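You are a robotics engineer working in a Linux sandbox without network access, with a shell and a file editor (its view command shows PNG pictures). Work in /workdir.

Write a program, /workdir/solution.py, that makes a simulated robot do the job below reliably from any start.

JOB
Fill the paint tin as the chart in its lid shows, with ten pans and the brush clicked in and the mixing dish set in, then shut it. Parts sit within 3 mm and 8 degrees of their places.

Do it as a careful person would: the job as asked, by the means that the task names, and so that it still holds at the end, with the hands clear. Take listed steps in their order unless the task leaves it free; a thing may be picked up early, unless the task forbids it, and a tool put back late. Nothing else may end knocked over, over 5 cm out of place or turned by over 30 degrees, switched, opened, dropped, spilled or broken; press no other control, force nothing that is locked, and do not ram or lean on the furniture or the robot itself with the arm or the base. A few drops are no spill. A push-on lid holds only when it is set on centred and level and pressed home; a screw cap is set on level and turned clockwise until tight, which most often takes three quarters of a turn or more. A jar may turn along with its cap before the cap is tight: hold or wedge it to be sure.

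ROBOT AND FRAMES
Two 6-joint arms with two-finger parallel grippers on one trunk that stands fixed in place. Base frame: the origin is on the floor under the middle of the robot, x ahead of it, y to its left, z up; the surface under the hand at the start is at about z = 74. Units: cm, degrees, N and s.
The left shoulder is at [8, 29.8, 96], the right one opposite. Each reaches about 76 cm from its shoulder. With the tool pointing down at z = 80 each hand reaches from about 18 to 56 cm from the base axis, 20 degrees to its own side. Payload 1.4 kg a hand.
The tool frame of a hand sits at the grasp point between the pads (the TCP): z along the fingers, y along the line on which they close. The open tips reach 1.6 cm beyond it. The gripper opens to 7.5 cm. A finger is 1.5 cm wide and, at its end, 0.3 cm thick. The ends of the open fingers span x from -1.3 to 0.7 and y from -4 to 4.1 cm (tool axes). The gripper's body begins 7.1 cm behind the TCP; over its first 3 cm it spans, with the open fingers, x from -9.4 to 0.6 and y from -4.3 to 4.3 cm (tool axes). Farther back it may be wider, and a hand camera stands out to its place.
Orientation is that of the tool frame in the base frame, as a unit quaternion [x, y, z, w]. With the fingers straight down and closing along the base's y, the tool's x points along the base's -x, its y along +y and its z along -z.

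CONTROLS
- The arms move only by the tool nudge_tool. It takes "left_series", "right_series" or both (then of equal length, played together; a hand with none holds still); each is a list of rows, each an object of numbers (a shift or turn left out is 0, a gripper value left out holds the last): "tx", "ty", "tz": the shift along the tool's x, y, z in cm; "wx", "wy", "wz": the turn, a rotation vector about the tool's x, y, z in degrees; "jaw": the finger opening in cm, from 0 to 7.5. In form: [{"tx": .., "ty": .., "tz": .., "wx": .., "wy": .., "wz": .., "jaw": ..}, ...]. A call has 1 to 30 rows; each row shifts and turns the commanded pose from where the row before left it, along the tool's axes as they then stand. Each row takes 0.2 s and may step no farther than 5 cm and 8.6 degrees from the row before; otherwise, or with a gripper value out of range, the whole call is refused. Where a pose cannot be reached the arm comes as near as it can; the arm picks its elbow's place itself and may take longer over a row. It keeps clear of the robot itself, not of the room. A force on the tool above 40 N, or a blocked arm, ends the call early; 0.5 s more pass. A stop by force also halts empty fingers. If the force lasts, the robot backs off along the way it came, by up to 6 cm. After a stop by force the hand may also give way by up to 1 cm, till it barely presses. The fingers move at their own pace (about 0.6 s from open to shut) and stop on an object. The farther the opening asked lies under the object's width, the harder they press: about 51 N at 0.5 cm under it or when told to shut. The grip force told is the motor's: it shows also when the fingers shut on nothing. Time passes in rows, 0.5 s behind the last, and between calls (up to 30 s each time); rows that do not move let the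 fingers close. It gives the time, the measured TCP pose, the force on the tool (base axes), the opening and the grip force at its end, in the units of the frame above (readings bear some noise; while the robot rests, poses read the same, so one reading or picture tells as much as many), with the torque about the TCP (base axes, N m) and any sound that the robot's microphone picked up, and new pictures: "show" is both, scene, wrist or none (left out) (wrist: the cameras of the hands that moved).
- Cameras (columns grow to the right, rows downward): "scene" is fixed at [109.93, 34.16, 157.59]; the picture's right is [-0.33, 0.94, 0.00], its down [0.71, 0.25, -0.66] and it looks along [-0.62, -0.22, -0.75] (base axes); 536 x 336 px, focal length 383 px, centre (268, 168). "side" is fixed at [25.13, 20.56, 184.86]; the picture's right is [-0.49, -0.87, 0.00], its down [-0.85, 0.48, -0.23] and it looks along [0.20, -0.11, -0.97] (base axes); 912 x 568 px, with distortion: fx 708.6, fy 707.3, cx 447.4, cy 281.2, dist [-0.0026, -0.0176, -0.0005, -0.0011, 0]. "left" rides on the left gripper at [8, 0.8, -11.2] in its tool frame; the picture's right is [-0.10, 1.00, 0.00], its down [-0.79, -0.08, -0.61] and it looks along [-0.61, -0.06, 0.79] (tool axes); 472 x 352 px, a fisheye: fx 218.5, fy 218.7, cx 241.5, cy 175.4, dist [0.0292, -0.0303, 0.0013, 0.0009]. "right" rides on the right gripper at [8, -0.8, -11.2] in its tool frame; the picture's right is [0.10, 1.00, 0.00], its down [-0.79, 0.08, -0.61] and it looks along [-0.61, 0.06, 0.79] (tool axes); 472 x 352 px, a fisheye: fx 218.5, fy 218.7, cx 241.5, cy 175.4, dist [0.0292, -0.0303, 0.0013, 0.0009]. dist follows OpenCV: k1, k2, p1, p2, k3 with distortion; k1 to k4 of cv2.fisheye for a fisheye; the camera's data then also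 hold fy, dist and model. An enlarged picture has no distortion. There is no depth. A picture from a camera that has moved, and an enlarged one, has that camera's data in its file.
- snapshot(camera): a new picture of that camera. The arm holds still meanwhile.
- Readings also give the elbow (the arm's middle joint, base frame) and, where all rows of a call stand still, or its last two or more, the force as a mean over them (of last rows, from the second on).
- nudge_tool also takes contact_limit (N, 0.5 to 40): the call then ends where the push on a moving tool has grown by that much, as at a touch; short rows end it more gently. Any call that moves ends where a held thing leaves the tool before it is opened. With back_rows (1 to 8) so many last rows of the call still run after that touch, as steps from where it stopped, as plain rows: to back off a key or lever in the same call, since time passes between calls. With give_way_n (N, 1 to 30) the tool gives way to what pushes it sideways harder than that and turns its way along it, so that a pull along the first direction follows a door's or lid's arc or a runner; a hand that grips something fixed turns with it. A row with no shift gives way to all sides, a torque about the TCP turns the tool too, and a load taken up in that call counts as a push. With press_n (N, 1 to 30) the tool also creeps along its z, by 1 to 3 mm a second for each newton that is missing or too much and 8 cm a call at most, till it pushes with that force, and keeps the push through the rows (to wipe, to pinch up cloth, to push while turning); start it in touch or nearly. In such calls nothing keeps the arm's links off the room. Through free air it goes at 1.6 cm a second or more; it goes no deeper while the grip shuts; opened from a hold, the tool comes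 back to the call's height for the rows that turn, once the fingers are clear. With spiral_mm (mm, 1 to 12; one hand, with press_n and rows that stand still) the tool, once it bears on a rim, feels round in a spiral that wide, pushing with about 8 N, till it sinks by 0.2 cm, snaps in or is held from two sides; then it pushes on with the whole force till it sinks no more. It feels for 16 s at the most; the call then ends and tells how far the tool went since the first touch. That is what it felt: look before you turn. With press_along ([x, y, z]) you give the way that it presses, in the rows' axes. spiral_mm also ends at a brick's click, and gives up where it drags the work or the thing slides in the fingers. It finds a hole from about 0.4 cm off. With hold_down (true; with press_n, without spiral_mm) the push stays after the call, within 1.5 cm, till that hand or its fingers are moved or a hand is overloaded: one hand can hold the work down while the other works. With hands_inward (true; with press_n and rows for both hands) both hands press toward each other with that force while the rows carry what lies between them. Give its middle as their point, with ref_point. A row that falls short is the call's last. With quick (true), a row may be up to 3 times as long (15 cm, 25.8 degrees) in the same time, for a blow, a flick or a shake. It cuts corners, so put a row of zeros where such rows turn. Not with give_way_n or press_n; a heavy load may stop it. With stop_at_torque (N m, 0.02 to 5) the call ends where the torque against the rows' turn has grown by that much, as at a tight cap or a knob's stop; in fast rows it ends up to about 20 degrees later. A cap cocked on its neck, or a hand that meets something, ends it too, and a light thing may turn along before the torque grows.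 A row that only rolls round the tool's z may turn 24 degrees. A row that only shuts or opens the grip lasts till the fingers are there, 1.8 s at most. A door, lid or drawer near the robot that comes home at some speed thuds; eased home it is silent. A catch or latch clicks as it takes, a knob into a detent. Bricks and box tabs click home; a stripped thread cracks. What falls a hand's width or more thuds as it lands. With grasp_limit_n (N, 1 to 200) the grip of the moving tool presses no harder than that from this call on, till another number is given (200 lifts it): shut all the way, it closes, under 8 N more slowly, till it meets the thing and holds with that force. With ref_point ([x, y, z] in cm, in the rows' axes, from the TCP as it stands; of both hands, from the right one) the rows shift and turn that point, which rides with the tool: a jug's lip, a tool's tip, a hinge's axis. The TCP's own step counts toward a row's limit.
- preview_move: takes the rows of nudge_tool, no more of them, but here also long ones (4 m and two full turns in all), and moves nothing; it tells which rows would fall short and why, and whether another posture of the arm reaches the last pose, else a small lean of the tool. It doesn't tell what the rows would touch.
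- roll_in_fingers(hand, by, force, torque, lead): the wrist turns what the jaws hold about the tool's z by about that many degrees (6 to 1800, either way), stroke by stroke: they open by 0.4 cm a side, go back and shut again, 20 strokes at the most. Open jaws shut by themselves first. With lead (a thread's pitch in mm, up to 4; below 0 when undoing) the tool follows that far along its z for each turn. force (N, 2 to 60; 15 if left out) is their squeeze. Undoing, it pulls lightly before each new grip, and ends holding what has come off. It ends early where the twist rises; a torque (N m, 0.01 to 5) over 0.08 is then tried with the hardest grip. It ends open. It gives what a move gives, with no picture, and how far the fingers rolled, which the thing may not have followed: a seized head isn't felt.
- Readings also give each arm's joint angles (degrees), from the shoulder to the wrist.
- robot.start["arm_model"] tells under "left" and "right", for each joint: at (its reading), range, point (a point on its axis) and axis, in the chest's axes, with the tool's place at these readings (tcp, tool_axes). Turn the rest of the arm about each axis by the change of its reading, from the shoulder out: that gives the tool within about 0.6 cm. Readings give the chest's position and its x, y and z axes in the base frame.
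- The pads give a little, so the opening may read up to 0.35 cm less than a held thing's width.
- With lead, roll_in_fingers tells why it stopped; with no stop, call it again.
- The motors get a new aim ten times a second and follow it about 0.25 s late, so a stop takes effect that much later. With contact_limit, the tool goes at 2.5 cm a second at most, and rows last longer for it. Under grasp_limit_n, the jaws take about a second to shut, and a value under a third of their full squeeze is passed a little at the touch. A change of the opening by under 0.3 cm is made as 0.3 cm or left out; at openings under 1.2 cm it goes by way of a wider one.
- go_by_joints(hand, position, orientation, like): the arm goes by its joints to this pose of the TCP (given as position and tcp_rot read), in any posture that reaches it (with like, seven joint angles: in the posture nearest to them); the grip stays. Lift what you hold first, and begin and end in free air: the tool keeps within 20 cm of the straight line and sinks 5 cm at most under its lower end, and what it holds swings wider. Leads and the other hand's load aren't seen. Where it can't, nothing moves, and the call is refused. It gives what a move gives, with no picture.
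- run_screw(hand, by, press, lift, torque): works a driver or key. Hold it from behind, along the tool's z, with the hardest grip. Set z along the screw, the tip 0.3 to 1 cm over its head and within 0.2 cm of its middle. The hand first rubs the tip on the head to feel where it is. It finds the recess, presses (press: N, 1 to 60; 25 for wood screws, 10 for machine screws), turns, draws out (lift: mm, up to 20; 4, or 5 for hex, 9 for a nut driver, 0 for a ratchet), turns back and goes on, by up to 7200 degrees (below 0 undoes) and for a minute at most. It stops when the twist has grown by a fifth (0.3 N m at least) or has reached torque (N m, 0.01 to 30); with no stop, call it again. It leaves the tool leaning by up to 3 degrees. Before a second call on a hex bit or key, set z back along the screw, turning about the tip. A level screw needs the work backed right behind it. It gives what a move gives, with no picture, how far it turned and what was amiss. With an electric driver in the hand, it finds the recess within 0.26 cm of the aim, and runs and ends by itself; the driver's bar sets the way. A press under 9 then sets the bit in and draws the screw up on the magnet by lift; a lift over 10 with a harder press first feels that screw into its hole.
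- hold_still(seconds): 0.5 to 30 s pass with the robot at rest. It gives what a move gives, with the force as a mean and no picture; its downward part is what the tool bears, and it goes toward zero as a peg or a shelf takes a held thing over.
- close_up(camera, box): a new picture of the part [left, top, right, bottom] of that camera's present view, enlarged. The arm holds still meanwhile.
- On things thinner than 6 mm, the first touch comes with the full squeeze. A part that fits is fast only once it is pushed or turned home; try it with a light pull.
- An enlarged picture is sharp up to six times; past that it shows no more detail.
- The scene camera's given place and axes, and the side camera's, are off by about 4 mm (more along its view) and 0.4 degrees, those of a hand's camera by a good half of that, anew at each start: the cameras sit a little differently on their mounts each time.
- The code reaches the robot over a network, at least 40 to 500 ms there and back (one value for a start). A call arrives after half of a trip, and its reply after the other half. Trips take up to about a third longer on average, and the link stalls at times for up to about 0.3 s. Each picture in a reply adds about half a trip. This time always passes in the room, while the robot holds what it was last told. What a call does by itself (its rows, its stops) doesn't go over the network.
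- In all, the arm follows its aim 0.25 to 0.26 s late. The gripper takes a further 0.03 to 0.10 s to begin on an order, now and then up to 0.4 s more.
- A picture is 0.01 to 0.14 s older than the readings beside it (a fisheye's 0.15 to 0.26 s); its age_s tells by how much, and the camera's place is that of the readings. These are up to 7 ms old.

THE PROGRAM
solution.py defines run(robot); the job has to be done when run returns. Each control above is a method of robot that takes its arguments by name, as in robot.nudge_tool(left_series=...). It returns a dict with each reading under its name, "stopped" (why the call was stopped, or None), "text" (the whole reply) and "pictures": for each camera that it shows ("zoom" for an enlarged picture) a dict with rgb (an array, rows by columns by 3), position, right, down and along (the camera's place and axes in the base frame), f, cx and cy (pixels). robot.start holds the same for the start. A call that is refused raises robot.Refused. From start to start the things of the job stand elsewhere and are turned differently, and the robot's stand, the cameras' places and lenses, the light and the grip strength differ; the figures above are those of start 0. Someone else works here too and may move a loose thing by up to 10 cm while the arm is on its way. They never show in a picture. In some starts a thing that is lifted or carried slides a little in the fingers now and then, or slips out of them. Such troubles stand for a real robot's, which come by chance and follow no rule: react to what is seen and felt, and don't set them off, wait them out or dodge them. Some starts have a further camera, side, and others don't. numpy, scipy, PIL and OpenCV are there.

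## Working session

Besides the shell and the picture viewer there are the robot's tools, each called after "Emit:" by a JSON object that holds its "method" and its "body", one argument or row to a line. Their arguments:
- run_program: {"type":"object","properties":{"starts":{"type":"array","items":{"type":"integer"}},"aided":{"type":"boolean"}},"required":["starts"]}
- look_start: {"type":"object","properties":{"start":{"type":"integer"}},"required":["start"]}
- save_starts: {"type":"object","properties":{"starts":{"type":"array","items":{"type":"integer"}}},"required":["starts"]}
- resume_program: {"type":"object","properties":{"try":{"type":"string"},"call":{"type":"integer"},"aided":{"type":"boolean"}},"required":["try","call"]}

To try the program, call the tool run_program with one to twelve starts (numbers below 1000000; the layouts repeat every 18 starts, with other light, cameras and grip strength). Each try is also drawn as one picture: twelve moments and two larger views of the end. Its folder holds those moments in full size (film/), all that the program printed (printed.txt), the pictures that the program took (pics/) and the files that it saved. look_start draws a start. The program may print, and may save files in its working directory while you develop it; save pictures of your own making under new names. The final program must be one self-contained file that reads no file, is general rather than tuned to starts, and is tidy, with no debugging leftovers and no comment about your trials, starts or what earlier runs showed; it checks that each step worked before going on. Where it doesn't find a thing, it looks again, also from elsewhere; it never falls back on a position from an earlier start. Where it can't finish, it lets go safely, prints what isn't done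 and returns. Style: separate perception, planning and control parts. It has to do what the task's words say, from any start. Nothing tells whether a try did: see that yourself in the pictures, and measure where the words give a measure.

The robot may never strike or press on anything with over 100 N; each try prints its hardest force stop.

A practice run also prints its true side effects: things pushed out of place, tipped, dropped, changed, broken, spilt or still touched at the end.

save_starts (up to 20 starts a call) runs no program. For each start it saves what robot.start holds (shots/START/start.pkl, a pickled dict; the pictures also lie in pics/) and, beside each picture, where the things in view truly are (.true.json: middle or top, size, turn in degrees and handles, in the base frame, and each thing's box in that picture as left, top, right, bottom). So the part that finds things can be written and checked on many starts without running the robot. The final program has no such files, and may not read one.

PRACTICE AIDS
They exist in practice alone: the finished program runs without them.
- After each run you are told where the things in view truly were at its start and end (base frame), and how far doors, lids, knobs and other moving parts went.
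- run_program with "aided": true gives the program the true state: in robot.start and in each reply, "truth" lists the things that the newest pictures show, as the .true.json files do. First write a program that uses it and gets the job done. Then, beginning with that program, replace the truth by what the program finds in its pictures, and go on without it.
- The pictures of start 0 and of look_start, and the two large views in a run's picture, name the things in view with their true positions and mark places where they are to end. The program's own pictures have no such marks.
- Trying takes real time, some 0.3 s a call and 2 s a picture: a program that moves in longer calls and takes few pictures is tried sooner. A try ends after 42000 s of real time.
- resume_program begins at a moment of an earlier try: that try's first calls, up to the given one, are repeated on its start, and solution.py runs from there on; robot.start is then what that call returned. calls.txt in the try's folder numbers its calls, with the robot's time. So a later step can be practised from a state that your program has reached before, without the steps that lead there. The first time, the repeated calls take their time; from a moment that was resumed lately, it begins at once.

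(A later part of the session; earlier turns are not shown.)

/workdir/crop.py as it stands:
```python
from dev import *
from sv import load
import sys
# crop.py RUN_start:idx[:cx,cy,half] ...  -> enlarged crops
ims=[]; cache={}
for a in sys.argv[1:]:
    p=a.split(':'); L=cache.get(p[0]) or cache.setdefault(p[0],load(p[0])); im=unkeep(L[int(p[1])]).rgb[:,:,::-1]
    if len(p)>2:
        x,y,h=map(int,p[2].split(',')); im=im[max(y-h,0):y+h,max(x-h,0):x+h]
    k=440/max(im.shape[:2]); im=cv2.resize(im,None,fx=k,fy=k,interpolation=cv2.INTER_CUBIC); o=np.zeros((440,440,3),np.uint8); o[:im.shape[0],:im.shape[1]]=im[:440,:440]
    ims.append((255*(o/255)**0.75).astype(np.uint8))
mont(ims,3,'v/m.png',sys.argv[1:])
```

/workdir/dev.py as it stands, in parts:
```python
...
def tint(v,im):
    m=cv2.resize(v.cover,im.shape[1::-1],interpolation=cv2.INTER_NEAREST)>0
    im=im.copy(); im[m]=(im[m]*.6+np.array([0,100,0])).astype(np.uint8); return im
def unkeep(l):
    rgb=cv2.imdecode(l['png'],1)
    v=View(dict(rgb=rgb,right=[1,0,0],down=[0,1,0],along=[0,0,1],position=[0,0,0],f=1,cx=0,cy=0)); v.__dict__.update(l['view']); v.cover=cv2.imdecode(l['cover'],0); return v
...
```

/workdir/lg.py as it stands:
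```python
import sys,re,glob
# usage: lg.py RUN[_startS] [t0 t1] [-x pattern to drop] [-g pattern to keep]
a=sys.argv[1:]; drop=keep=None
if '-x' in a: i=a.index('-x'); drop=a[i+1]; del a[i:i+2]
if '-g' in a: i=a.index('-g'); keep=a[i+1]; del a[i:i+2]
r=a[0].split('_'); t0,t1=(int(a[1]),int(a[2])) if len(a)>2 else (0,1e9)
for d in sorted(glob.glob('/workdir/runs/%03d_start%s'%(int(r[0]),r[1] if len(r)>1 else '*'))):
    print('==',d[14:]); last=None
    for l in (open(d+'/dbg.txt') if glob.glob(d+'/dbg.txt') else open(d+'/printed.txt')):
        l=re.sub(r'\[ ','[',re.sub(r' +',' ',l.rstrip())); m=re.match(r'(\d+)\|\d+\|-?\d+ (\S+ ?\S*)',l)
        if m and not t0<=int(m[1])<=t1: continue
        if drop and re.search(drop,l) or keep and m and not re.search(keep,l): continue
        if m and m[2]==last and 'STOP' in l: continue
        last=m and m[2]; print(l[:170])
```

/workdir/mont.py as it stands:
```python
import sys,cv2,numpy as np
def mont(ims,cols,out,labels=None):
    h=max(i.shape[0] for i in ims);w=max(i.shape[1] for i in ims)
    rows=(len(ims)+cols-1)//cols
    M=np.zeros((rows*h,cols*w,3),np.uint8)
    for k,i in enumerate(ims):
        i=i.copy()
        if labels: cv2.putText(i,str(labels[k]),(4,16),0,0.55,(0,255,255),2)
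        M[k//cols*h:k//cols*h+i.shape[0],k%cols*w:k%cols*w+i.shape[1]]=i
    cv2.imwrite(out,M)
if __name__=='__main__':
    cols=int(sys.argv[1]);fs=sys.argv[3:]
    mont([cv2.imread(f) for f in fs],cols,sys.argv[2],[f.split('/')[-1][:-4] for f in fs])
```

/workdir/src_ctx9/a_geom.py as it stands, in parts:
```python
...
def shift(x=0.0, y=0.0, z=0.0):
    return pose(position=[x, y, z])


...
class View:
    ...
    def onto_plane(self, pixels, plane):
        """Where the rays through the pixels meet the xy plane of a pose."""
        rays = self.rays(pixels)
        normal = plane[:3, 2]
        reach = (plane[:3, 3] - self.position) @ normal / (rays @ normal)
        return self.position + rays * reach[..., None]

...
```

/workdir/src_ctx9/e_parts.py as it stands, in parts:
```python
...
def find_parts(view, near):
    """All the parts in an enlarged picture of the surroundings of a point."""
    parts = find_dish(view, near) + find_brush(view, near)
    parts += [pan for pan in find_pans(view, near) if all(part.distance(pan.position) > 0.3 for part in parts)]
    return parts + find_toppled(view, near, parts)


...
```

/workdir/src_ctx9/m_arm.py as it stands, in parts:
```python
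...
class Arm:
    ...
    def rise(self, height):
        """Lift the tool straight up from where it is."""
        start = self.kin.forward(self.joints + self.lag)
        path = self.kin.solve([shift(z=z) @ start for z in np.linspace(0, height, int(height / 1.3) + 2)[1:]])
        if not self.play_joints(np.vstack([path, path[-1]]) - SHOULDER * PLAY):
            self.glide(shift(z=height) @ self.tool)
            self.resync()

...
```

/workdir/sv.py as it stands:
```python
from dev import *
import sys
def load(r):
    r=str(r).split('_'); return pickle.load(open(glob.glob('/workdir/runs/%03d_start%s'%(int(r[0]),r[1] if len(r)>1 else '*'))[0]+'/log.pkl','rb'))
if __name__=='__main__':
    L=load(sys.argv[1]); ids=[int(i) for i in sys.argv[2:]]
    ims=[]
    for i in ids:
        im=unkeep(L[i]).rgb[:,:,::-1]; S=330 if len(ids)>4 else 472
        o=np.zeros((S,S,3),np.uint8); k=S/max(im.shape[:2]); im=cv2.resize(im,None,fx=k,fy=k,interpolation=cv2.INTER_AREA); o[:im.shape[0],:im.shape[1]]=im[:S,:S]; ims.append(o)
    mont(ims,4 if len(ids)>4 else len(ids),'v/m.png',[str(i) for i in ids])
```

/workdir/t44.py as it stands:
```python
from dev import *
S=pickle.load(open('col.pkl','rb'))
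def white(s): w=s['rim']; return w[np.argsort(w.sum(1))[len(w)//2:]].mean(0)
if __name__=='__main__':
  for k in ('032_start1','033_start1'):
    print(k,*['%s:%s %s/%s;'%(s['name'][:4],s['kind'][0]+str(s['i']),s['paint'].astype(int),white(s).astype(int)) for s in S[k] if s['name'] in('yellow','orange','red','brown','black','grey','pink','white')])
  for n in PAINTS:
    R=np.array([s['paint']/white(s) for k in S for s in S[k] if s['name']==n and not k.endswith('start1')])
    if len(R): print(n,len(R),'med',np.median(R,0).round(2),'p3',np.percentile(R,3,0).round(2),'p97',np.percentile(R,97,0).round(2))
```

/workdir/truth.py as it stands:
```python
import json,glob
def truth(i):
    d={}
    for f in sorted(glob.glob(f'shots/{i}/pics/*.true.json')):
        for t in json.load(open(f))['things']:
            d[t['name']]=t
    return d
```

Emit:
{"method": "run_program", "body": {
  "starts": [0],
  "aided": true
}}

```text
start 0: the program crashed; ended at 668 s after 436 calls; force stops 2, the hardest at 41 N; side effects: wc tin is still touched; wc purple is still touched; wc tin does not stay where it was left; wc red does not stay where it was left; wc yellow does not stay where it was left; wc pink does not stay where it was left; picture: runs/044_start0/film.png
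truly, at the start (base frame, cm): paint tin middle [43.9, 14.4, 75.4], turned 58.0 degrees; mixing dish middle [66.7, 15.8, 75.3], turned 33.0 degrees; yellow paint pan middle [64.1, 32.8, 75.3], turned -132.0 degrees; orange paint pan middle [58.9, -4.4, 75.3], turned -87.0 degrees; red paint pan middle [46.6, 38.3, 75.3], turned 85.0 degrees; pink paint pan middle [42.0, -15.2, 75.3], turned -122.0 degrees; purple paint pan middle [51.5, 34.2, 75.3], turned 50.0 degrees; blue paint pan middle [49.7, -8.4, 75.3], turned 43.0 degrees; teal paint pan middle [53.6, -26.2, 75.3], turned 0.0 degrees; green paint pan middle [69.0, 25.7, 75.3], turned -161.0 degrees; brown paint pan middle [66.6, 1.7, 75.3], turned -122.0 degrees; black paint pan middle [50.1, 48.4, 75.3], turned 55.0 degrees; pocket brush middle [64.2, 45.2, 75.8], turned -90.0 degrees; paint tin lid middle [33.9, 20.7, 75.4], turned to 180.0 degrees (shut 0.0, open 180.0); white paint pan middle [48.6, -19.8, 75.3], turned -91.0 degrees; grey paint pan middle [56.1, 33.3, 75.3], turned -80.0 degrees
truly, at the end (base frame, cm): paint tin middle [24.4, -48.4, 96.7], turned -40.0 degrees; mixing dish middle [66.6, 15.8, 75.3], turned 32.0 degrees; yellow paint pan middle [21.8, -42.9, 100.0], turned 51.0 degrees; orange paint pan middle [24.5, -44.9, 97.9], turned 140.0 degrees; red paint pan middle [26.0, -46.2, 96.8], turned 140.0 degrees; pink paint pan middle [27.5, -47.4, 95.8], turned 140.0 degrees; purple paint pan middle [37.7, 15.1, 90.3], turned -21.0 degrees; blue paint pan middle [49.7, -8.4, 75.3], turned 43.0 degrees; teal paint pan middle [53.7, -26.2, 75.3], turned 0.0 degrees; green paint pan middle [68.9, 25.7, 75.3], turned -161.0 degrees; brown paint pan middle [66.5, 1.7, 75.3],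 turned -122.0 degrees; black paint pan middle [50.1, 48.4, 75.3], turned 55.0 degrees; pocket brush middle [64.2, 45.2, 75.8], turned -90.0 degrees; paint tin lid middle [31.6, -39.0, 96.0], turned to 180.0 degrees (shut 0.0, open 180.0); grey work mat middle [56.0, 10.0, 74.4], turned -90.0 degrees; grey paint pan middle [56.1, 33.3, 75.3], turned -79.0 degrees
truly, parts that move: paint tin lid turns from 0 (shut) to 180 (open) degrees: 180 at the start, 176.2 to 180 on the way, 180 at the end
yellow (0.2, 0) before [ 0.24 -0.05  0.41] [-1.4  1.1  5.3]
   ["left joints allow a turn about the tool's z of: [220.0, -20.0]", 'the left tool went since the first touch: [-0.03, -0.16, -0.49]'] None 19.7
   after [0.12 0.01 0.05] [-2.9  1.1 16.9] False tin moved [ 0.01 -0.12 -0.1  -1.66 -1.02  0.82]
   seated False
orange (0, 0.25) before [ 0.93 -0.13  0.4 ] [-0.9  2.4  5.7]
   ["left joints allow a turn about the tool's z of: [200.0, -40.0]", 'the left tool went since the first touch: [0.02, -0.04, -0.04]', 'stops so far: 3, the hardest at 41 N'] None 19.7
   after [ 0.97 -0.13  0.37] [-0.2  1.2  9.9] False tin moved [-0.02 -0.11 -0.   -0.55 -0.72 -0.12]
   seated False
red (-0.2, 0.2) before [ 0.88 -0.37  0.41] [-2.4  1.6  4.2]
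   ["left joints allow a turn about the tool's z of: [200.0, -40.0]", 'the left tool went since the first touch: [0.05, -0.01, 0.0]', 'stops so far: 3, the hardest at 41 N'] None 19.6
   after [ 0.89 -0.38  0.42] [ 1.7 -0.2 10.3] False tin moved [ 0.12 -0.13  0.01 -0.8  -0.87 -0.07]
   seated False
pink (0.3, 0) before [ 0.65 -0.11  0.36] [-4.9 -5.7  3.5]
   ["right joints allow a turn about the tool's z of: [120.0, -110.0]", 'the right tool went since the first touch: [-0.07, 0.0, -0.06]', 'stops so far: 3, the hardest at 41 N'] None 19.8
   after [ 1.3  -0.04  0.42] [-0.9  4.4  9.8] False tin moved [ 0.03 -0.22 -0.3  -0.42  0.35  0.06]
   seated False
Traceback (most recent call last):
  File "solution.py", line 2802, in run
    try: _run(SPY)
         ~~~~^^^^^
  File "solution.py", line 2735, in run
    undone = do_job(hands, scene)
  File "solution.py", line 2767, in do_job
    place_part(hands,scene,part,name)
    ~~~~~~~~~~^^^^^^^^^^^^^^^^^^^^^^^
  File "solution.py", line 2460, in place_part
    clicked = seat_part(hand, scene, held) if direct else None
              ~~~~~~~~~^^^^^^^^^^^^^^^^^^^
  File "solution.py", line 2747, in seat_part
    wrong=shift(*off)@seat
          ~~~~~~~~~~~^~~~~
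ValueError: matmul: Input operand 1 does not have enough dimensions (has 0, gufunc core with signature (n?,k),(k,m?)->(n?,m?) requires 1)
```

```bash
cd /workdir && ls runs | tail -5 && python3 lg.py 044_0 -x 'spot|see tin' | cut -c1-190 | tail -150
```

```text
040_start11
040_start6
040_start7
040_start9
044_start0
== 044_start0
10|8|0 fingers 0.80 [-0.39 0.16 0.26]
17|14|1 fingers 0.88 [-0.2 -0.09 0.09]
20|18|3 tin (1.00 412 [42.5 14.02 74.73] (yellow orange red pink purple blue teal green brown black))
25|22|5 tin (1.00 412 [43.48 13.62 74.7 ] (yellow orange red pink purple blue teal green brown black))
36|40|19 MISSING () ([0.99 -0.15 -0. ] 68.64)
45|43|20 hover yellow ((yellow 0.99)) [1.31 1.24 0.29 1.77 0.32 0.69]
45|43|20 plan 2.56 32 0.00 3.00 True
48|45|21 take (0.85 11.85 [-0.71 0.03 -1.23 0.22 -0.33 -0.05])
61|51|22 take (0.78 0.52 [-0.12 -0.06 0.06 0.25 -0.14 0.08])
63|52|22 gripped 2.88 51.10
74|58|23 line up 0.30
74|59|24 held (1.00 [0. -0.01 0. 0.02 0. 0.03])
77|61|25 line up 0.12
80|62|25 line up 0.05
80|63|26 held (1.00 [0. 0. 0. 0.02 0. 0.02])
83|65|27 line up 0.08
86|66|27 line up 0.12
88|67|27 line up 0.11
91|68|27 line up 0.07
91|69|28 held (1.00 [0. 0. 0. 0.02 0. 0.01])
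93|72|30 sunk 0.06 0.41 [-1.4 1.1 5.3] False
119|81|33 seated yellow (0.90 [0.11 0.01 0.11 -0.67 0. -2.19])
128|86|35 poke 0.31
131|88|36 poke 0.11
136|91|36 press 6 [-1.7 1.9 6.9] False
138|92|36 press 11 [-4. 1.9 12.3] False
140|93|36 press 16 [-1.7 0.1 17.3] False
141|94|36 press 21 [-1. 0.3 20.4] False
143|95|36 press 26 [-4.1 2. 27.6] False
144|96|36 press 31 [-1.9 0. 30.7] False
146|97|36 press 36 [-3.3 2.4 36.1] False
147|98|36 STOP nudge_tool stopped in row 3 (left hand): the force on the tool passed its limit a () [32. 46. 0. 90. 47. 89. -5.] (1.10 -1.00 5.70)
155|105|38 poke 0.15
162|109|38 press 6 [-3.3 2.1 8.5] False
164|110|38 press 11 [-3. 1.6 13.1] False
165|111|38 press 16 [-2.2 0.6 17.5] False
167|112|38 press 21 [-2.3 1. 22.9] False
168|113|38 press 26 [-2.9 1.2 28.1] False
170|114|38 press 31 [-3.1 1.2 32.3] False
171|115|38 press 36 [-3.1 1.9 38.3] False
173|116|38 STOP nudge_tool stopped in row 3 (left hand): the force on the tool passed its limit a () [32. 45. 0. 90. 47. 89. -5.] (1.00 -1.20 5.50)
181|123|40 poke 0.12
188|127|40 press 6 [-1.8 0.6 6. ] False
189|128|40 press 11 [-2.9 1.4 12.3] False
191|129|40 press 16 [-0.9 0.7 17.1] False
192|130|40 press 21 [-2.2 0.8 21.7] False
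194|131|40 press 26 [-0.2 1.2 27.2] False
196|132|40 press 31 [-2. 1.4 31.2] False
197|133|40 press 36 [-3.4 1.9 37. ] False
198|134|40 STOP nudge_tool stopped in row 3 (left hand): the arm was blocked; the commanded pose () [32. 48. 0. 86. 49. 89. -4.] (0.90 -2.00 5.90)
201|136|40 DONE yellow True False
217|148|46 hover orange ((orange 0.98)) [1.37 -0.91 0.94 2.1 1.98 -176.84]
217|148|46 plan 9.55 32 0 1.90 False
222|151|47 hover orange ((orange 1.00)) [-0.15 0.03 -0.41 1.29 -0.06 -179.72]
222|151|47 plan 8.21 32 0 1.90 False
226|153|48 take (0.85 12.68 [-0.74 0.03 -1.33 0.17 -0.16 -0.17])
241|160|49 take (0.72 1.22 [0.14 -0.08 0.08 -0.43 0.5 -0.01])
243|161|49 gripped 1.80 50.70
251|167|50 clutter 0.12 [51.49 4.76 75.2 ]
261|173|50 set down [50.85 4.44 75.27] [-7.5 -8.1 5.4]
279|182|51 hover orange ((orange 0.99)) [0.07 0.17 0.08 0.34 -1.38 -2.46]
279|182|51 plan 0.12 4 0.00 3.00 True
282|184|52 take (0.89 10.04 [-0.06 0.07 -1.2 -0.23 -0.36 -0.33])
287|187|53 take (0.90 0.53 [-0.05 0.08 0.07 -0.31 -0.04 -0.07])
289|188|53 gripped 2.91 51.20
300|194|54 line up 0.13
300|195|55 held (1.00 [0. -0. 0. -0. 0. -0.05])
303|197|56 line up 0.05
303|198|57 held (1.00 [0. -0. 0. -0. 0. -0.03])
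306|200|58 line up 0.18
309|201|58 line up 0.10
311|202|58 line up 0.14
314|203|58 line up 0.10
316|204|58 line up 0.08
319|205|58 line up 0.07
319|206|59 held (1.00 [0. -0. 0. -0.01 0. -0.03])
322|208|60 line up 0.14
325|209|60 line up 0.06
325|210|61 held (1.00 [0. -0. 0. -0.01 0. -0.04])
328|212|62 line up 0.13
330|213|62 line up 0.09
330|214|63 held (1.00 [0. 0. 0. -0.01 0. -0.02])
333|217|65 sunk 0.94 0.40 [-0.9 2.4 5.7] False
359|226|68 seated orange (0.67 [0.98 0.06 0.08 -0.62 -13.53 1.42])
359|226|68 DONE orange False False
374|236|74 hover red ((red 1.00)) [-0.03 1.35 0.32 -2.68 -0.69 -179.49]
374|236|74 plan 0.05 4 0.00 3.00 True
377|238|75 take (0.93 11.06 [-0.16 0.2 -1.32 -0.52 0.04 -0.06])
387|243|76 take (0.93 0.42 [-0.01 0.08 -0.05 -0.07 -0.09 0.3 ])
389|244|76 gripped 2.88 51.20
403|250|77 line up 0.12
403|251|78 held (0.83 [0. -0.01 0. -0.02 0. 0.02])
406|253|79 line up 0.07
409|254|79 line up 0.03
409|255|80 held (1.00 [-0.05 0. 0.04 0.05 2.8 -0.48])
411|258|82 sunk 1.09 0.41 [-2.4 1.6 4.2] False
437|267|85 seated red None
437|267|85 DONE red False False
471|297|107 hover pink ((pink 1.00)) [1.28 -1.16 -0.18 -0.17 2.71 -176.34]
471|297|107 plan 1.41 25 0.00 3.00 True
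475|299|108 take (0.95 7.99 [-0.59 0.26 -0.78 0.53 0.15 -0.28])
480|302|109 take (0.92 1.33 [0.01 -0.06 0.17 -0.09 0.09 -0.02])
482|303|109 gripped 2.88 51.20
492|309|110 line up 0.13
492|310|111 held (1.00 [-0. -0.01 0. 0.01 -0. -0.04])
496|312|112 line up 0.03
496|313|113 held (1.00 [-0. -0. 0. 0.01 -0. -0. ])
499|315|114 line up 0.12
502|316|114 line up 0.20
504|317|114 line up 0.04
504|318|115 held (1.00 [-0. -0. 0. 0.01 -0. -0. ])
508|320|116 line up 0.02
508|321|117 held (1.00 [-0. 0. 0. 0.01 -0. -0.01])
511|323|118 line up 0.10
513|324|118 line up 0.11
513|325|119 held (1.00 [-0. -0. 0. 0.01 -0. -0.01])
516|327|120 line up 0.07
516|328|121 held (1.00 [-0. 0. 0. 0.01 -0. -0.01])
520|330|122 line up 0.05
520|331|123 held (1.00 [-0. -0. 0. 0.01 -0. -0. ])
523|333|124 line up 0.12
525|334|124 line up 0.04
525|335|125 held (1.00 [-0. 0. 0. 0. -0. -0.02])
529|337|126 line up 0.09
529|338|127 held (1.00 [-0. -0. 0. 0. -0. -0.01])
532|340|128 line up 0.13
535|341|128 line up 0.09
535|342|129 held (1.00 [-0. 0. 0. 0. -0. 0.01])
538|344|130 line up 0.03
538|345|131 held (1.00 [-0. -0. 0. 0. -0. 0.])
540|348|133 sunk 0.35 0.36 [-4.9 -5.7 3.5] False
566|357|136 seated pink None
566|357|136 DONE pink False False
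607|398|167 hover purple ((purple 0.98)) [-0.2 1.32 0.44 -1.08 -2.09 0.54]
607|398|167 plan 7.04 4 0 1.90 False
611|400|168 take (0.97 10.68 [-0.26 0.09 -1.27 -0.48 -0.29 0.1 ])
616|403|169 take (0.91 0.29 [0.08 -0.05 0.03 -0.19 0.11 -0.11])
618|404|169 gripped 1.80 51.30
625|410|170 clutter 0.09 [54.34 23.07 75.2 ]
636|416|170 set down [53.46 23.12 75.19] [-3.5 0.2 5. ]
646|423|171 hover purple ((purple 0.99)) [-0.13 0.39 0.1 -2.02 -0.97 0.19]
646|423|171 plan 0.04 4 0.00 3.00 True
649|425|172 take (0.98 11.64 [-0.2 0. -1.39 -0.24 -0.29 -0.16])
652|427|173 take (0.98 0.89 [-0.15 -0.02 -0.1 -0.41 -0.17 -0.29])
654|428|173 gripped 2.88 50.90
```

View /workdir/runs/044_start0/film.png

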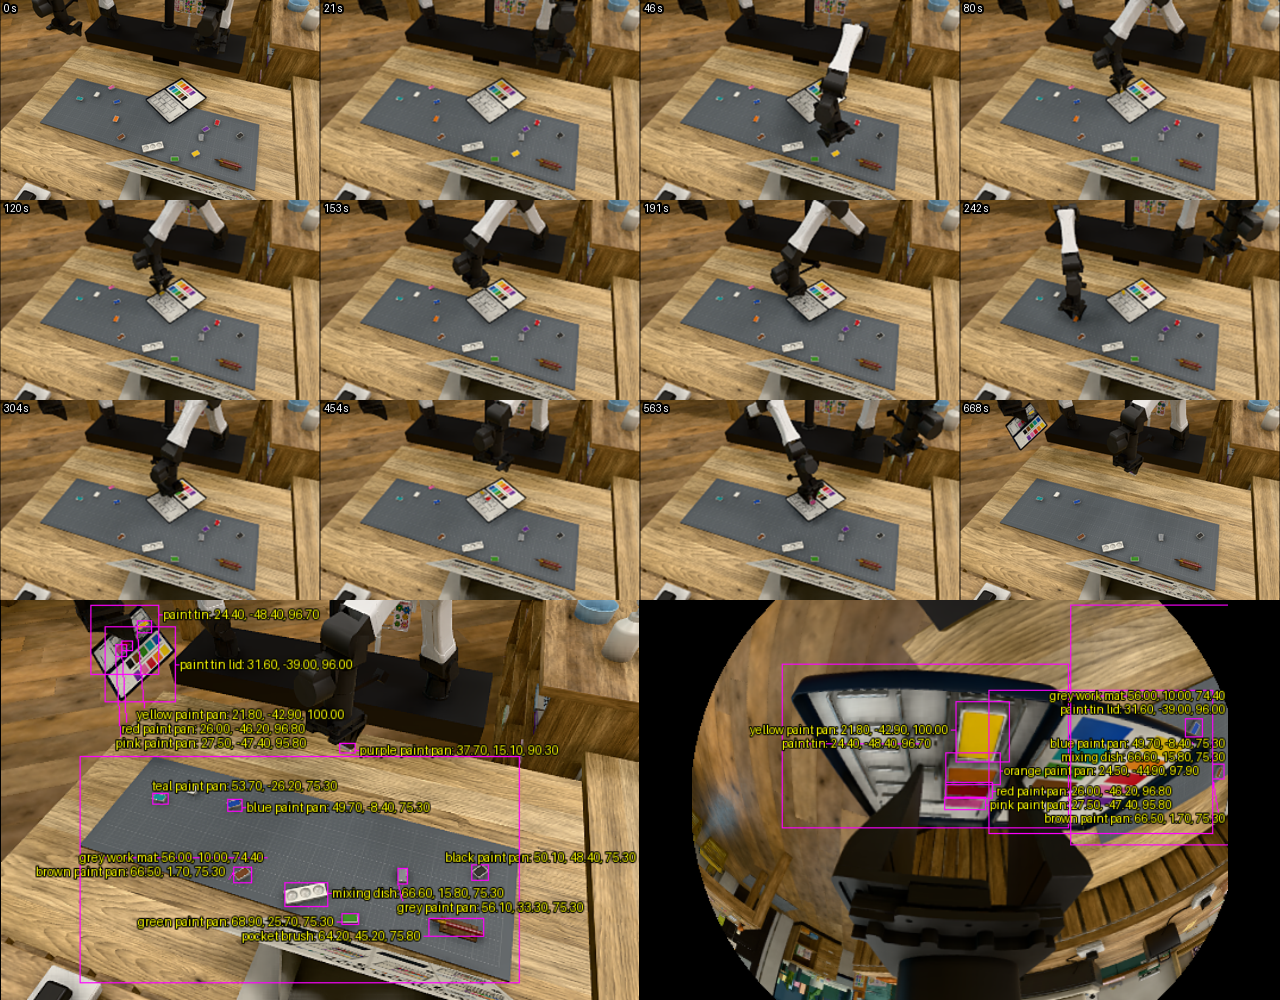

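```bash
cd /workdir && python3 lg.py 044_0 -g 'see tin|sunk|seated|STOP|heard' | cut -c1-150 | awk -F'|' '$1>85 && ($1<125 || ($1>325 && $1<362) || $1>535)'; python3 crop.py 044_0:30 044_0:31 044_0:33 044_0:64 044_0:65 044_0:66 044_0:68 044_0:133 044_0:134 044_0:135 044_0:136 044_0:137
```

```text
== 044_start0
91|70|29 see tin (0.95 293 [-0.03 0. -0.03 -0.01 0.02 -0.02] [0.04])
93|72|30 see tin (0.94 269 [-0.09 -0.03 0.2 -3.27 -2.12 0. ] [-0.11])
93|72|30 sunk 0.06 0.41 [-1.4 1.1 5.3] False
113|75|31 see tin (0.93 265 [0.01 -0.12 -0.1 -1.66 -1.02 0.82] [3.14])
119|80|32 see tin (0.90 244 [0.21 0.05 -0.07 5.2 3.07 -0.02] [-0.02])
119|81|33 seated yellow (0.90 [0.11 0.01 0.11 -0.67 0. -2.19])
330|215|64 see tin (0.99 282 [0.02 -0.01 0.01 -0.14 -0.01 0.01] [0.12])
333|217|65 see tin (0.90 233 [-0.46 0.09 0.12 -3.11 -1.95 -0.54] [0.09])
333|217|65 sunk 0.94 0.40 [-0.9 2.4 5.7] False
353|220|66 see tin (0.99 257 [-0.02 -0.11 -0. -0.55 -0.72 -0.12] [0.89])
359|225|67 see tin (1.00 272 [-0.08 0.02 -0.06 3.71 2.51 0.08] [0.05])
359|226|68 seated orange (0.67 [0.98 0.06 0.08 -0.62 -13.53 1.42])
538|346|132 see tin (1.00 318 [0.09 -0.02 0.29 -0.07 -0.28 -0.03] [0.06])
540|348|133 see tin (1.00 308 [0.01 -0.01 -0.02 -0.05 0.06 0.01] [-0.])
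540|348|133 sunk 0.35 0.36 [-4.9 -5.7 3.5] False
560|351|134 see tin (0.99 317 [0.03 -0.22 -0.3 -0.42 0.35 0.06] [0.13])
566|356|135 see tin (1.00 300 [-1.73 -0.12 0.28 -2.89 -1.52 -1.11] [-0.04])
566|357|136 seated pink None
570|360|137 see tin None
579|371|146 see tin None
592|385|158 see tin None
661|433|174 see tin None
667|436|175 see tin None
```

View /workdir/v/m.png

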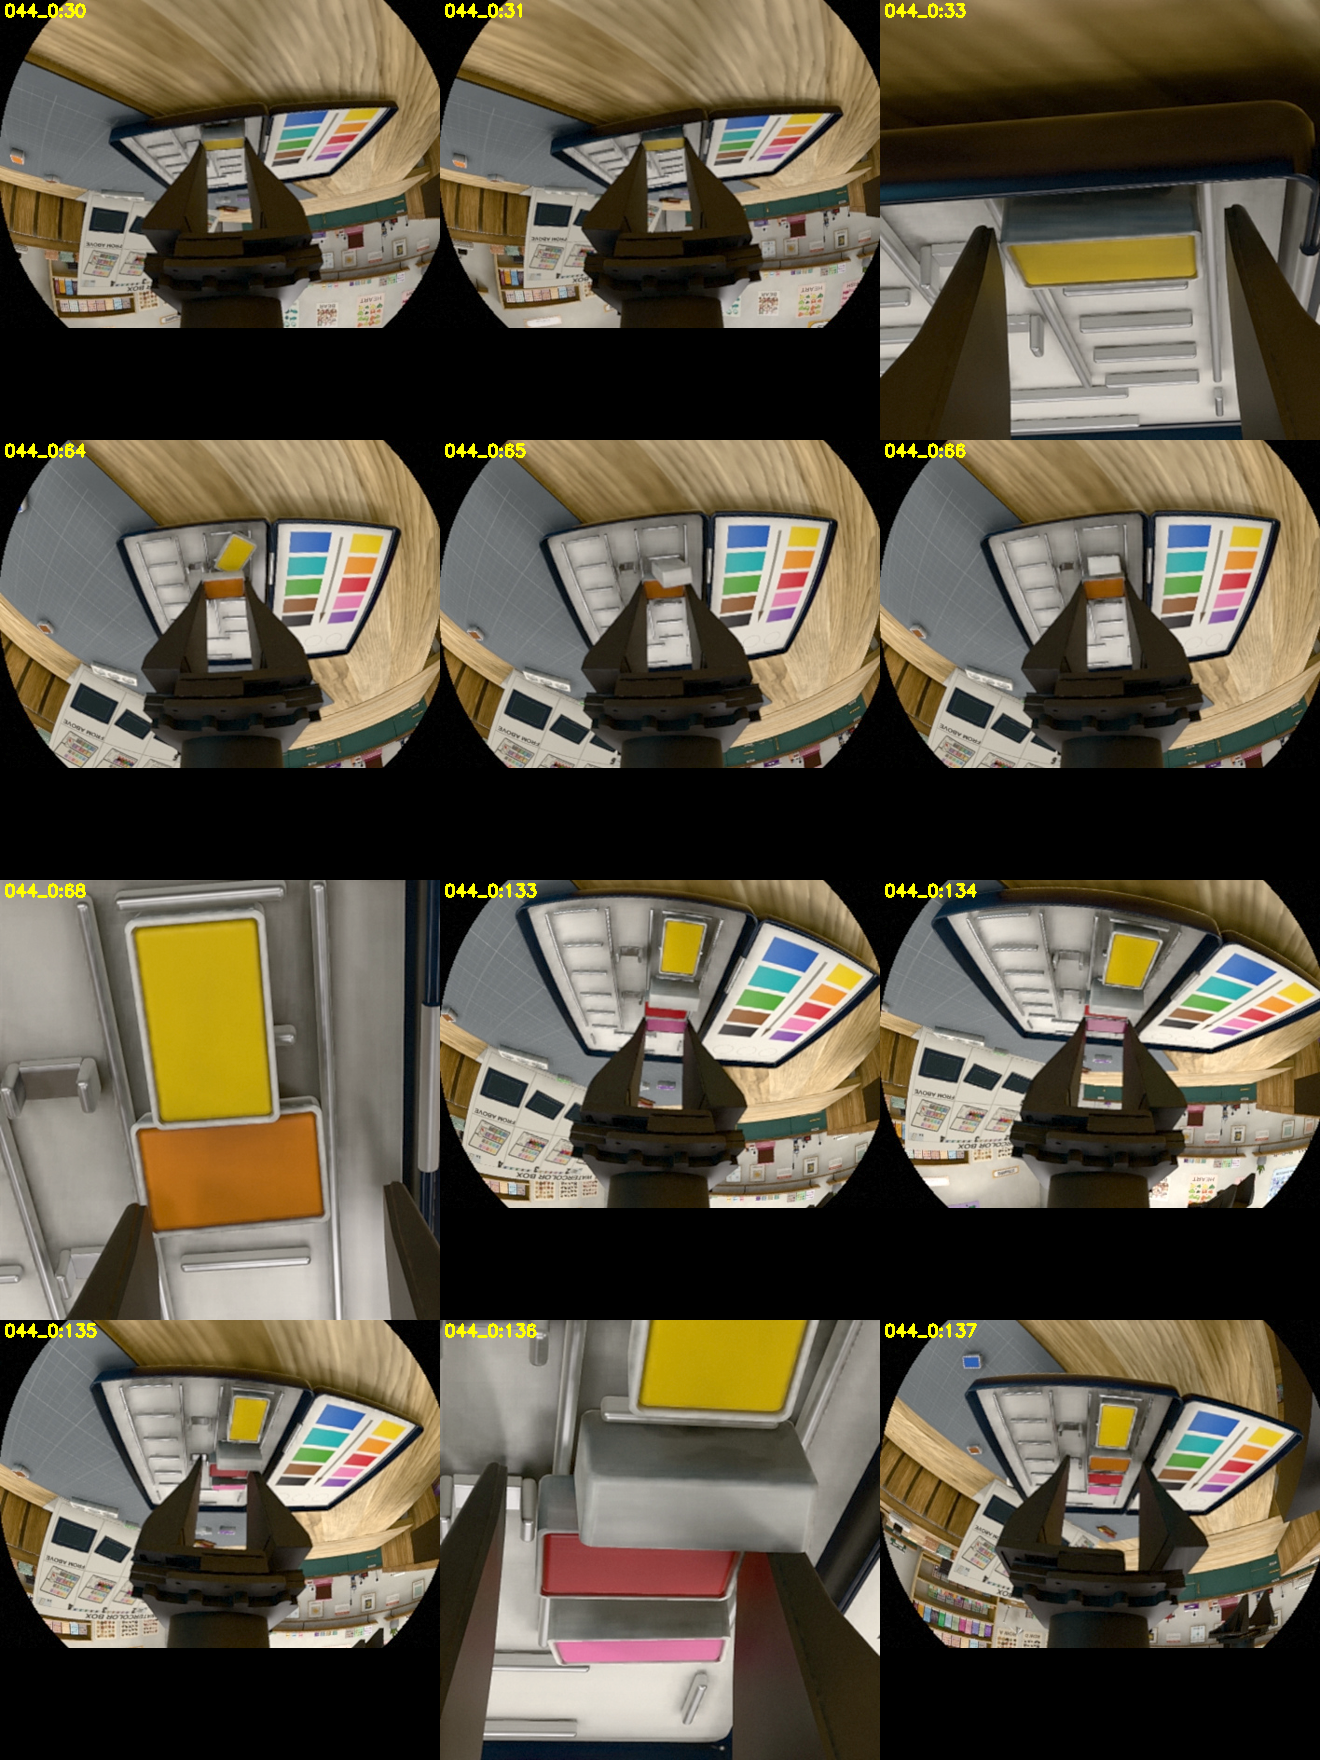

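```bash
cd /workdir
cat t43.py | head -60; cat t45.py; cat sv.py
```

```text
# colour samples from logged views, named by the layout's truth -> col.pkl
from dev import *
import os
from multiprocessing import Pool
def work(d):
    n=int(d.split('start')[1]); run=int(d[14:17]); T={k.split()[0]:np.array(t['centre']) for k,t in truth(n%18).items() if 'pan' in k}
    L=pickle.load(open(d+'/log.pkl','rb')); out=[]; gone=set(); count=0
    for i,l in enumerate(L):
        notes=' '.join(l.get('notes',[]))
        if 'png' not in l: continue
        kind=l.get('kind') or ('hover' if 'hover ' in notes else 'far' if 'spot ' in notes or l.get('tag')=='zoom' else None)
        if kind and count<(60 if run!=32 else 130):
            v=unkeep(l); count+=1
            near=v.onto_plane(np.array([[236.,236.]]),shift(z=75.2))[0]
            for p in find_pans(v,near):
                at=v.onto_plane(v.project(p.position)[None],shift(z=75.3))[0]
                ds=sorted((length((at-c)[:2]),k) for k,c in T.items())
                if ds[0][0]>4.5 or ds[1][0]<1.8*ds[0][0] or ds[0][1] in gone or p.share<0.65: continue
                pan=p.pose; rim=np.concatenate([np.linspace(a,b,8) for a,b,_ in rectangle_sides([0,0,0.5],0.9,1.45,0.2)])
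                out.append(dict(name=ds[0][1],i=i,kind=kind,old=p.name,share=p.share,pose=pan,scale=v.scale_at(pan[:3,3]),d=ds[0][0],
                  paint=np.median(v.colours(v.project(apply(pan,face_points(0.55,1.1,0.47)))),0),rim=v.colours(v.project(apply(pan,rim)))))
        for x in l.get('notes',[]):
            if x.startswith('PART'): cur=x.split()[1]
            if x.startswith('gripped'): gone.add(cur)
    return d[14:],out
S=pickle.load(open('col.pkl','rb')) if os.path.exists('col.pkl') else {}
D=[d for d in sorted(glob.glob('/workdir/runs/0*')) if (int(d[14:17]) in(11,12,25,29,31,32) or int(d[14:17])>32) and d[14:] not in S and os.path.exists(d+'/log.pkl')]
with Pool(2) as P: S.update(P.map(work,D,1))
pickle.dump(S,open('col.pkl','wb'))
print(len(S),sum(map(len,S.values())))
for k,out in S.items():
    w=[(s['name'],s['old'],s['kind'][0],s['i']) for s in out if s['old']!=s['name']]
    if w: print(k,len(out),len(w),*['%s>%s:%s%d'%x for x in w[:7]])
from t44 import *
N=list(PAINTS); rows=[]
for k in S:
    for s in S[k]:
        c=colour_costs(s['paint']/white(s)); t=c[N.index(s['name'])]; o=np.delete(c,N.index(s['name'])); rows.append((o.min()-t,t,s['name'],[n for n in N if n!=s['name']][o.argmin()],k,s['kind'][0],s['i']))
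rows.sort(); print(len(rows),'own cost p50/p97',np.percentile([r[1] for r in rows],[50,97]).round(1))
for r in rows[:14]: print('%.1f %.1f %s~%s %s %s%d'%r)
for kind in('hover','far'):
  for n in('black','grey'): print(kind,n,np.percentile([(s['paint']/white(s)).mean() for k in S for s in S[k] if s['name']==n and s['kind']==kind],[0,50,90,100]).round(2))
from dev import *
import sys
def load(r):
    r=str(r).split('_'); return pickle.load(open(glob.glob('/workdir/runs/%03d_start%s'%(int(r[0]),r[1] if len(r)>1 else '*'))[0]+'/log.pkl','rb'))
if __name__=='__main__':
    L=load(sys.argv[1]); ids=[int(i) for i in sys.argv[2:]]
    ims=[]
    for i in ids:
        im=unkeep(L[i]).rgb[:,:,::-1]; S=330 if len(ids)>4 else 472
        o=np.zeros((S,S,3),np.uint8); k=S/max(im.shape[:2]); im=cv2.resize(im,None,fx=k,fy=k,interpolation=cv2.INTER_AREA); o[:im.shape[0],:im.shape[1]]=im[:S,:S]; ims.append(o)
    mont(ims,4 if len(ids)>4 else len(ids),'v/m.png',[str(i) for i in ids])
```

```bash
cd /workdir && python3 lg.py 040_7 0 1020 -x 'see tin|line up|press|held' | cut -c1-170 | grep -v 'spot.*()$' | head -130
```

```text
== 040_start7
12|8|0 fingers 0.85 [-0.26 0.02 0.2 ]
19|14|1 fingers 0.88 [0.26 -0. 0.14]
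23|18|3 tin (0.78 273 [44.78 6.77 74.68] None)
29|22|5 tin (0.80 326 [44.13 8.08 74.67] None)
33|26|7 tin (0.76 290 [44.39 7.72 74.75] None)
38|30|9 tin (0.81 334 [44.06 8.44 74.88] None)
43|34|11 tin (0.78 294 [44.02 8.04 74.51] None)
47|38|13 tin (0.77 316 [44.08 7.94 74.76] None)
52|42|15 tin (0.76 282 [44.38 7.69 74.77] None)
57|46|17 tin (0.79 320 [44.08 8.48 74.9 ] None)
68|52|19 tin (0.91 319 [44.73 6.31 74.61] (yellow orange red pink purple blue teal green brown black))
78|58|21 tin (0.79 326 [44.22 8.2 74.73] None)
82|62|23 tin (0.78 297 [44.35 7.66 74.73] None)
87|66|25 tin (0.81 334 [44.05 8.46 74.89] None)
97|72|27 tin None
105|78|29 tin None
110|82|31 tin None
115|86|33 tin None
120|90|35 tin None
126|94|37 tin (0.69 225 [44.24 8.86 74.39] None)
130|98|39 tin (0.78 299 [44.18 8.05 74.67] None)
135|102|41 tin (0.85 317 [44.42 7.79 74.64] None)
140|106|43 tin (0.79 320 [44.07 8.46 74.85] None)
151|112|45 tin (0.86 300 [44.67 6.2 74.77] (yellow orange red pink purple blue teal green brown black))
161|118|47 spot [53.09 45.39 75.2 ] 23.53 ((brush 0.90))
161|119|48 spot [54.29 22.59 75.2 ] 23.49 ((blank 0.92))
161|120|49 spot [60.59 14.19 75.2 ] 19.78 ((purple 0.66))
161|122|51 spot [49.79 36.69 75.2 ] 13.15 ((blank 0.90))
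161|123|52 spot [55.49 28.59 75.2 ] 10.70 ((blank 0.97) (blank 0.90))
161|124|53 spot [65.69 30.69 75.2 ] 10.25 ((red 0.56))
161|125|54 spot [60.29 43.89 75.2 ] 6.94 ((brush 0.86) (yellow 0.57))
174|130|57 spot [37.89 28. 75.2 ] 16.28 ((blank 0.92))
174|131|58 spot [49.59 -22.4 75.2 ] 13.58 ((pink 0.68) (blank 0.97) (blank 0.90))
174|132|59 spot [57.69 -4.1 75.2 ] 10.59 ((orange 0.65))
174|134|61 spot [42.09 38.8 75.2 ] 9.64 ((yellow 0.57))
174|135|62 spot [43.89 -8.3 75.2 ] 8.94 ((blue 0.66) (pink 0.64) (blank 0.90))
174|136|63 spot [60.39 39.4 75.2 ] 7.94 ((brush 0.84))
192|142|65 spot [48.99 -25.25 75.2 ] 23.82 ((blank 0.93))
192|143|66 spot [38.49 -30.95 75.2 ] 13.11 ((blank 0.87))
192|144|67 spot [54.99 -11.15 75.2 ] 12.17 ((teal 0.98) (brown 0.80))
214|162|77 spot [54.12 22.8 75.2 ] 21.80 ((green 0.67) (blank 0.94))
214|164|79 spot [49.62 36.3 75.2 ] 13.71 ((blank 0.90))
214|165|80 spot [65.82 30.9 75.2 ] 11.52 ((blank 0.73))
214|166|81 spot [54.42 28.8 75.2 ] 11.12 ((green 0.66) (white 0.64))
214|171|86 spot [38.52 39. 75.2 ] 3.45 ((black 0.60))
214|172|87 spot [69.12 27. 75.2 ] 3.17 ((red 0.57))
214|173|88 spot [60.72 51.3 75.2 ] 3.03 ((yellow 0.57))
214|175|90 spot [69.42 43.5 75.2 ] 2.35 ((brush 0.84))
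232|179|92 spot [55.44 8.74 75.2 ] 19.54 ((yellow 0.61))
232|180|93 spot [38.04 27.34 75.2 ] 15.85 ((blank 0.88))
232|181|94 spot [48.84 37.54 75.2 ] 15.44 ((yellow 0.57) (blank 1.00))
232|182|95 spot [49.74 -22.46 75.2 ] 13.95 ((pink 0.67) (blank 0.98) (blank 0.92))
232|183|96 spot [65.34 31.54 75.2 ] 13.55 ((blank 0.90))
232|184|97 spot [41.94 38.74 75.2 ] 10.75 ((yellow 0.57))
232|187|100 spot [69.24 17.44 75.2 ] 3.42 ((purple 0.59))
253|196|105 spot [49.02 -25.29 75.2 ] 23.83 ((blank 0.93))
253|197|106 spot [61.62 12.51 75.2 ] 13.84 ((orange 0.97) (purple 0.88))
253|198|107 spot [38.52 -31.59 75.2 ] 13.11 ((blank 0.93))
253|207|116 spot [33.42 -20.19 75.2 ] 2.62 ((pink 1.00) (blue 0.98) (blank 0.77))
269|213|120 spot [48.95 -24.89 75.2 ] 25.18 ((blank 0.98))
269|221|128 spot [33.35 -17.09 75.2 ] 3.21 ((blue 0.96) (pink 0.87))
289|241|144 spot [56.06 51.91 75.2 ] 2.59 ((yellow 0.66))
328|270|167 spot [56.16 52.33 75.2 ] 6.77 ((yellow 0.66))
328|271|168 spot [59.76 44.53 75.2 ] 4.73 ((yellow 0.63))
340|281|176 spot [50.12 38.94 75.2 ] 13.59 ((brush 0.84))
340|282|177 spot [39.92 52.14 75.2 ] 7.70 ((black 0.59))
340|286|181 spot [38.42 41.34 75.2 ] 3.66 ((black 0.59))
355|293|184 spot [38.85 -18.61 75.2 ] 9.73 ((blue 0.92) (pink 0.91))
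355|297|188 spot [33.15 -13.21 75.2 ] 2.50 ((blue 0.91))
363|301|190 spot [63.51 -13.07 75.2 ] 7.31 ((teal 0.98))
363|302|191 spot [46.71 -55.67 75.2 ] 3.28 ((blank 0.79) (blank 0.71))
392|327|212 spot [22.1 -53.74 75.2 ] 8.91 ((blank 0.70))
410|351|234 spot [26.55 -54.22 75.2 ] 3.18 ((blank 0.81))
410|355|238 spot [22.05 -63.22 75.2 ] 2.36 ((blank 1.00))
410|356|239 MISSING (dish) ([1. 0.09 0. ] 73.93)
410|356|239 PART yellow 0 yellow [54.24 46.42 73.25]
432|361|240 hover yellow ((yellow 0.85)) [-1.13 -0.46 1.9 -0.3 1.22 -0.21]
432|361|240 plan 7.92 4 -8 3.00 False
436|363|241 take (0.88 12.29 [0. -0.19 -1.47 -0.05 0. 0.48])
452|370|242 take (0.83 0.40 [-0.08 0.18 -0.02 -0.11 -0.13 0.06])
454|371|242 gripped 2.88 57.50
462|377|243 clutter inf [54.93 37.2 75.2 ]
468|380|244 clutter inf [48.75 21.61 75.2 ]
471|383|245 clutter inf [48.32 26.59 75.2 ]
474|386|246 clutter inf [46.04 23.89 75.2 ]
477|389|247 clutter inf [45.61 28.87 75.2 ]
480|392|248 clutter inf [43.77 21.18 75.2 ]
483|395|249 clutter inf [43.34 26.16 75.2 ]
486|398|250 clutter inf [42.91 31.14 75.2 ]
499|404|250 set down [53.9 36.92 74.87] [-6.3 -1.3 5.1]
505|408|250 PART yellow 1 yellow [53.9 36.92 74.87]
508|411|251 hover yellow ((yellow 0.90)) [-0.01 0.22 0.27 -0.05 -0.94 -0.41]
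508|411|251 plan 0.03 4 0.00 3.00 True
512|413|252 take (0.91 9.62 [0.06 0.13 -1.16 -0.43 0.56 0.14])
528|420|253 take (0.89 0.34 [-0.07 -0.09 -0.04 0.72 -0.37 0.14])
530|421|253 gripped 2.88 57.00
564|440|261 sunk 0.16 0.16 [-2.2 1.7 3.3] False
580|451|263 seated yellow (1.00 [0.06 -0.01 0.1 0.68 -1.27 0.19])
599|459|265 poke 0.21
609|465|265 heard: snap
613|467|265 DONE yellow True True
613|467|265 PART orange 0 orange [56.47 6.39 74.62]
624|472|266 hover orange ((yellow 0.71)) [0.74 0.85 0.48 3.95 -2.5 2.74]
629|477|269 PART orange 1 orange [58.93 -5.25 73.09]
642|482|270 hover orange ((brown 0.98)) [-1.39 -0.37 2.31 -2.44 -1.95 -3.47]
646|487|273 spot [56.52 7.12 75.2 ] 22.07 ((orange 0.96) (purple 0.96) (purple 0.59))
646|488|274 PART orange 2 orange [56.18 6.77 75.28]
659|493|275 hover orange ((orange 0.76)) [0.45 -0.05 -0.25 4.25 -0.52 3.79]
659|493|275 plan 5.05 -26 0.00 3.00 True
662|495|276 take (0.97 9.16 [0.34 0.32 -1.06 -1.81 -1.45 -1.63])
671|499|277 take (0.76 1.53 [0.03 -0.22 -0.19 -0.61 -1.77 -0.39])
674|501|278 take (0.87 0.67 [-0.01 -0.02 -0.09 -0.09 -1.32 -0.01])
676|502|278 gripped 2.91 57.30
690|511|280 clutter inf [55.06 35.66 75.2 ]
694|514|281 clutter inf [48.67 22.56 75.2 ]
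697|517|282 clutter inf [48.24 27.54 75.2 ]
700|520|283 clutter inf [45.96 24.84 75.2 ]
703|523|284 clutter inf [45.53 29.82 75.2 ]
706|526|285 clutter inf [43.69 22.13 75.2 ]
709|529|286 clutter inf [43.26 27.11 75.2 ]
712|532|287 clutter inf [42.83 32.09 75.2 ]
724|538|287 set down [54.03 35.15 74.92] [-7.8 -2.4 4.9]
730|542|287 PART orange 3 orange [54.03 35.15 74.92]
738|545|288 hover orange ((yellow 0.74) (blank 0.72)) [0.41 0.51 0.41 -0.18 -3.06 -0.13]
743|549|290 spot [55. 22.39 75.2 ] 19.80 ((green 0.68) (blank 0.90))
743|550|291 spot [53.5 35.89 75.2 ] 16.46 ((brush 0.89) (yellow 0.69) (blank 0.96))
743|551|292 spot [66.7 30.79 75.2 ] 10.19 ((red 0.56))
743|552|293 spot [56.2 28.69 75.2 ] 9.58 ((green 0.67) (blank 0.92))
743|553|294 spot [49.3 36.49 75.2 ] 9.35 ((yellow 0.60) (blank 0.83))
```

```bash
cd /workdir && cat > t60.py <<'EOF'
from dev import *
from sv import load
L=load('040_7'); ims=[]
def near_of(v): return v.onto_plane(np.array([[236.,236.]]),shift(z=75.2))[0]
for i in (48,49,51,52,53,54,57,58,61,77,79,92,94,266,275,288):
    v=unkeep(L[i]); ps=find_parts(v,near_of(v))
    print(i,[(p.name,round(p.share,2)) for p in ps],'|',[n for n in L[i]['notes'] if n.startswith(('spot','hover'))][0][20:])
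for i in (51,52,94,48,266,288,243,2596):
    v=unkeep(L[i]); im=(tint(v,v.rgb) if i==243 else v.rgb)[:,:,::-1]; o=np.zeros((400,400,3),np.uint8); k=400/472; im=cv2.resize(im,None,fx=k,fy=k,interpolation=cv2.INTER_AREA); o[:im.shape[0],:im.shape[1]]=im[:400,:400]; ims.append(o)
mont(ims,4,'v/m.png',list(map(str,(51,52,94,48,266,288,243,2596))))
EOF
python3 t60.py
```

```text
48 [('blank', np.float64(0.92))] | .2 ] 23.49 ((blank 0.92))
49 [('purple', np.float64(0.66))] | .2 ] 19.78 ((purple 0.66))
51 [('blank', np.float64(0.9))] | .2 ] 13.15 ((blank 0.90))
52 [('green', np.float64(0.6)), ('blank', np.float64(0.94)), ('blank', np.float64(0.9))] | .2 ] 10.70 ((blank 0.97) (blank 0.90))
53 [] | .2 ] 10.25 ((red 0.56))
54 [('brush', np.float64(0.81)), ('yellow', np.float64(0.87))] | .2 ] 6.94 ((brush 0.86) (yellow 0.57))
57 [('blank', np.float64(0.9))] | .2 ] 16.28 ((blank 0.92))
58 [('pink', np.float64(0.89)), ('blank', np.float64(0.97)), ('blank', np.float64(0.9))] |  75.2 ] 13.58 ((pink 0.68) (blank 0.97) (blank 0.90))
61 [('yellow', np.float64(0.59))] | .2 ] 9.64 ((yellow 0.57))
77 [('green', np.float64(0.83)), ('blank', np.float64(0.94))] | .2 ] 21.80 ((green 0.67) (blank 0.94))
79 [('blank', np.float64(0.92))] | .2 ] 13.71 ((blank 0.90))
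92 [('yellow', np.float64(0.81))] | .2 ] 19.54 ((yellow 0.61))
94 [('dish', np.float64(0.61)), ('yellow', np.float64(0.69)), ('blank', np.float64(1.0))] | .2 ] 15.44 ((yellow 0.57) (blank 1.00))
266 [('yellow', np.float64(0.91))] | w 0.71)) [ 0.74  0.85  0.48  3.95 -2.5   2.74]
275 [('orange', np.float64(0.92))] | e 0.76)) [ 0.45 -0.05 -0.25  4.25 -0.52  3.79]
288 [('yellow', np.float64(0.92)), ('blank', np.float64(0.72))] | w 0.74) (blank 0.72)) [ 0.41  0.51  0.41 -0.18 -3.06 -0.13]
```

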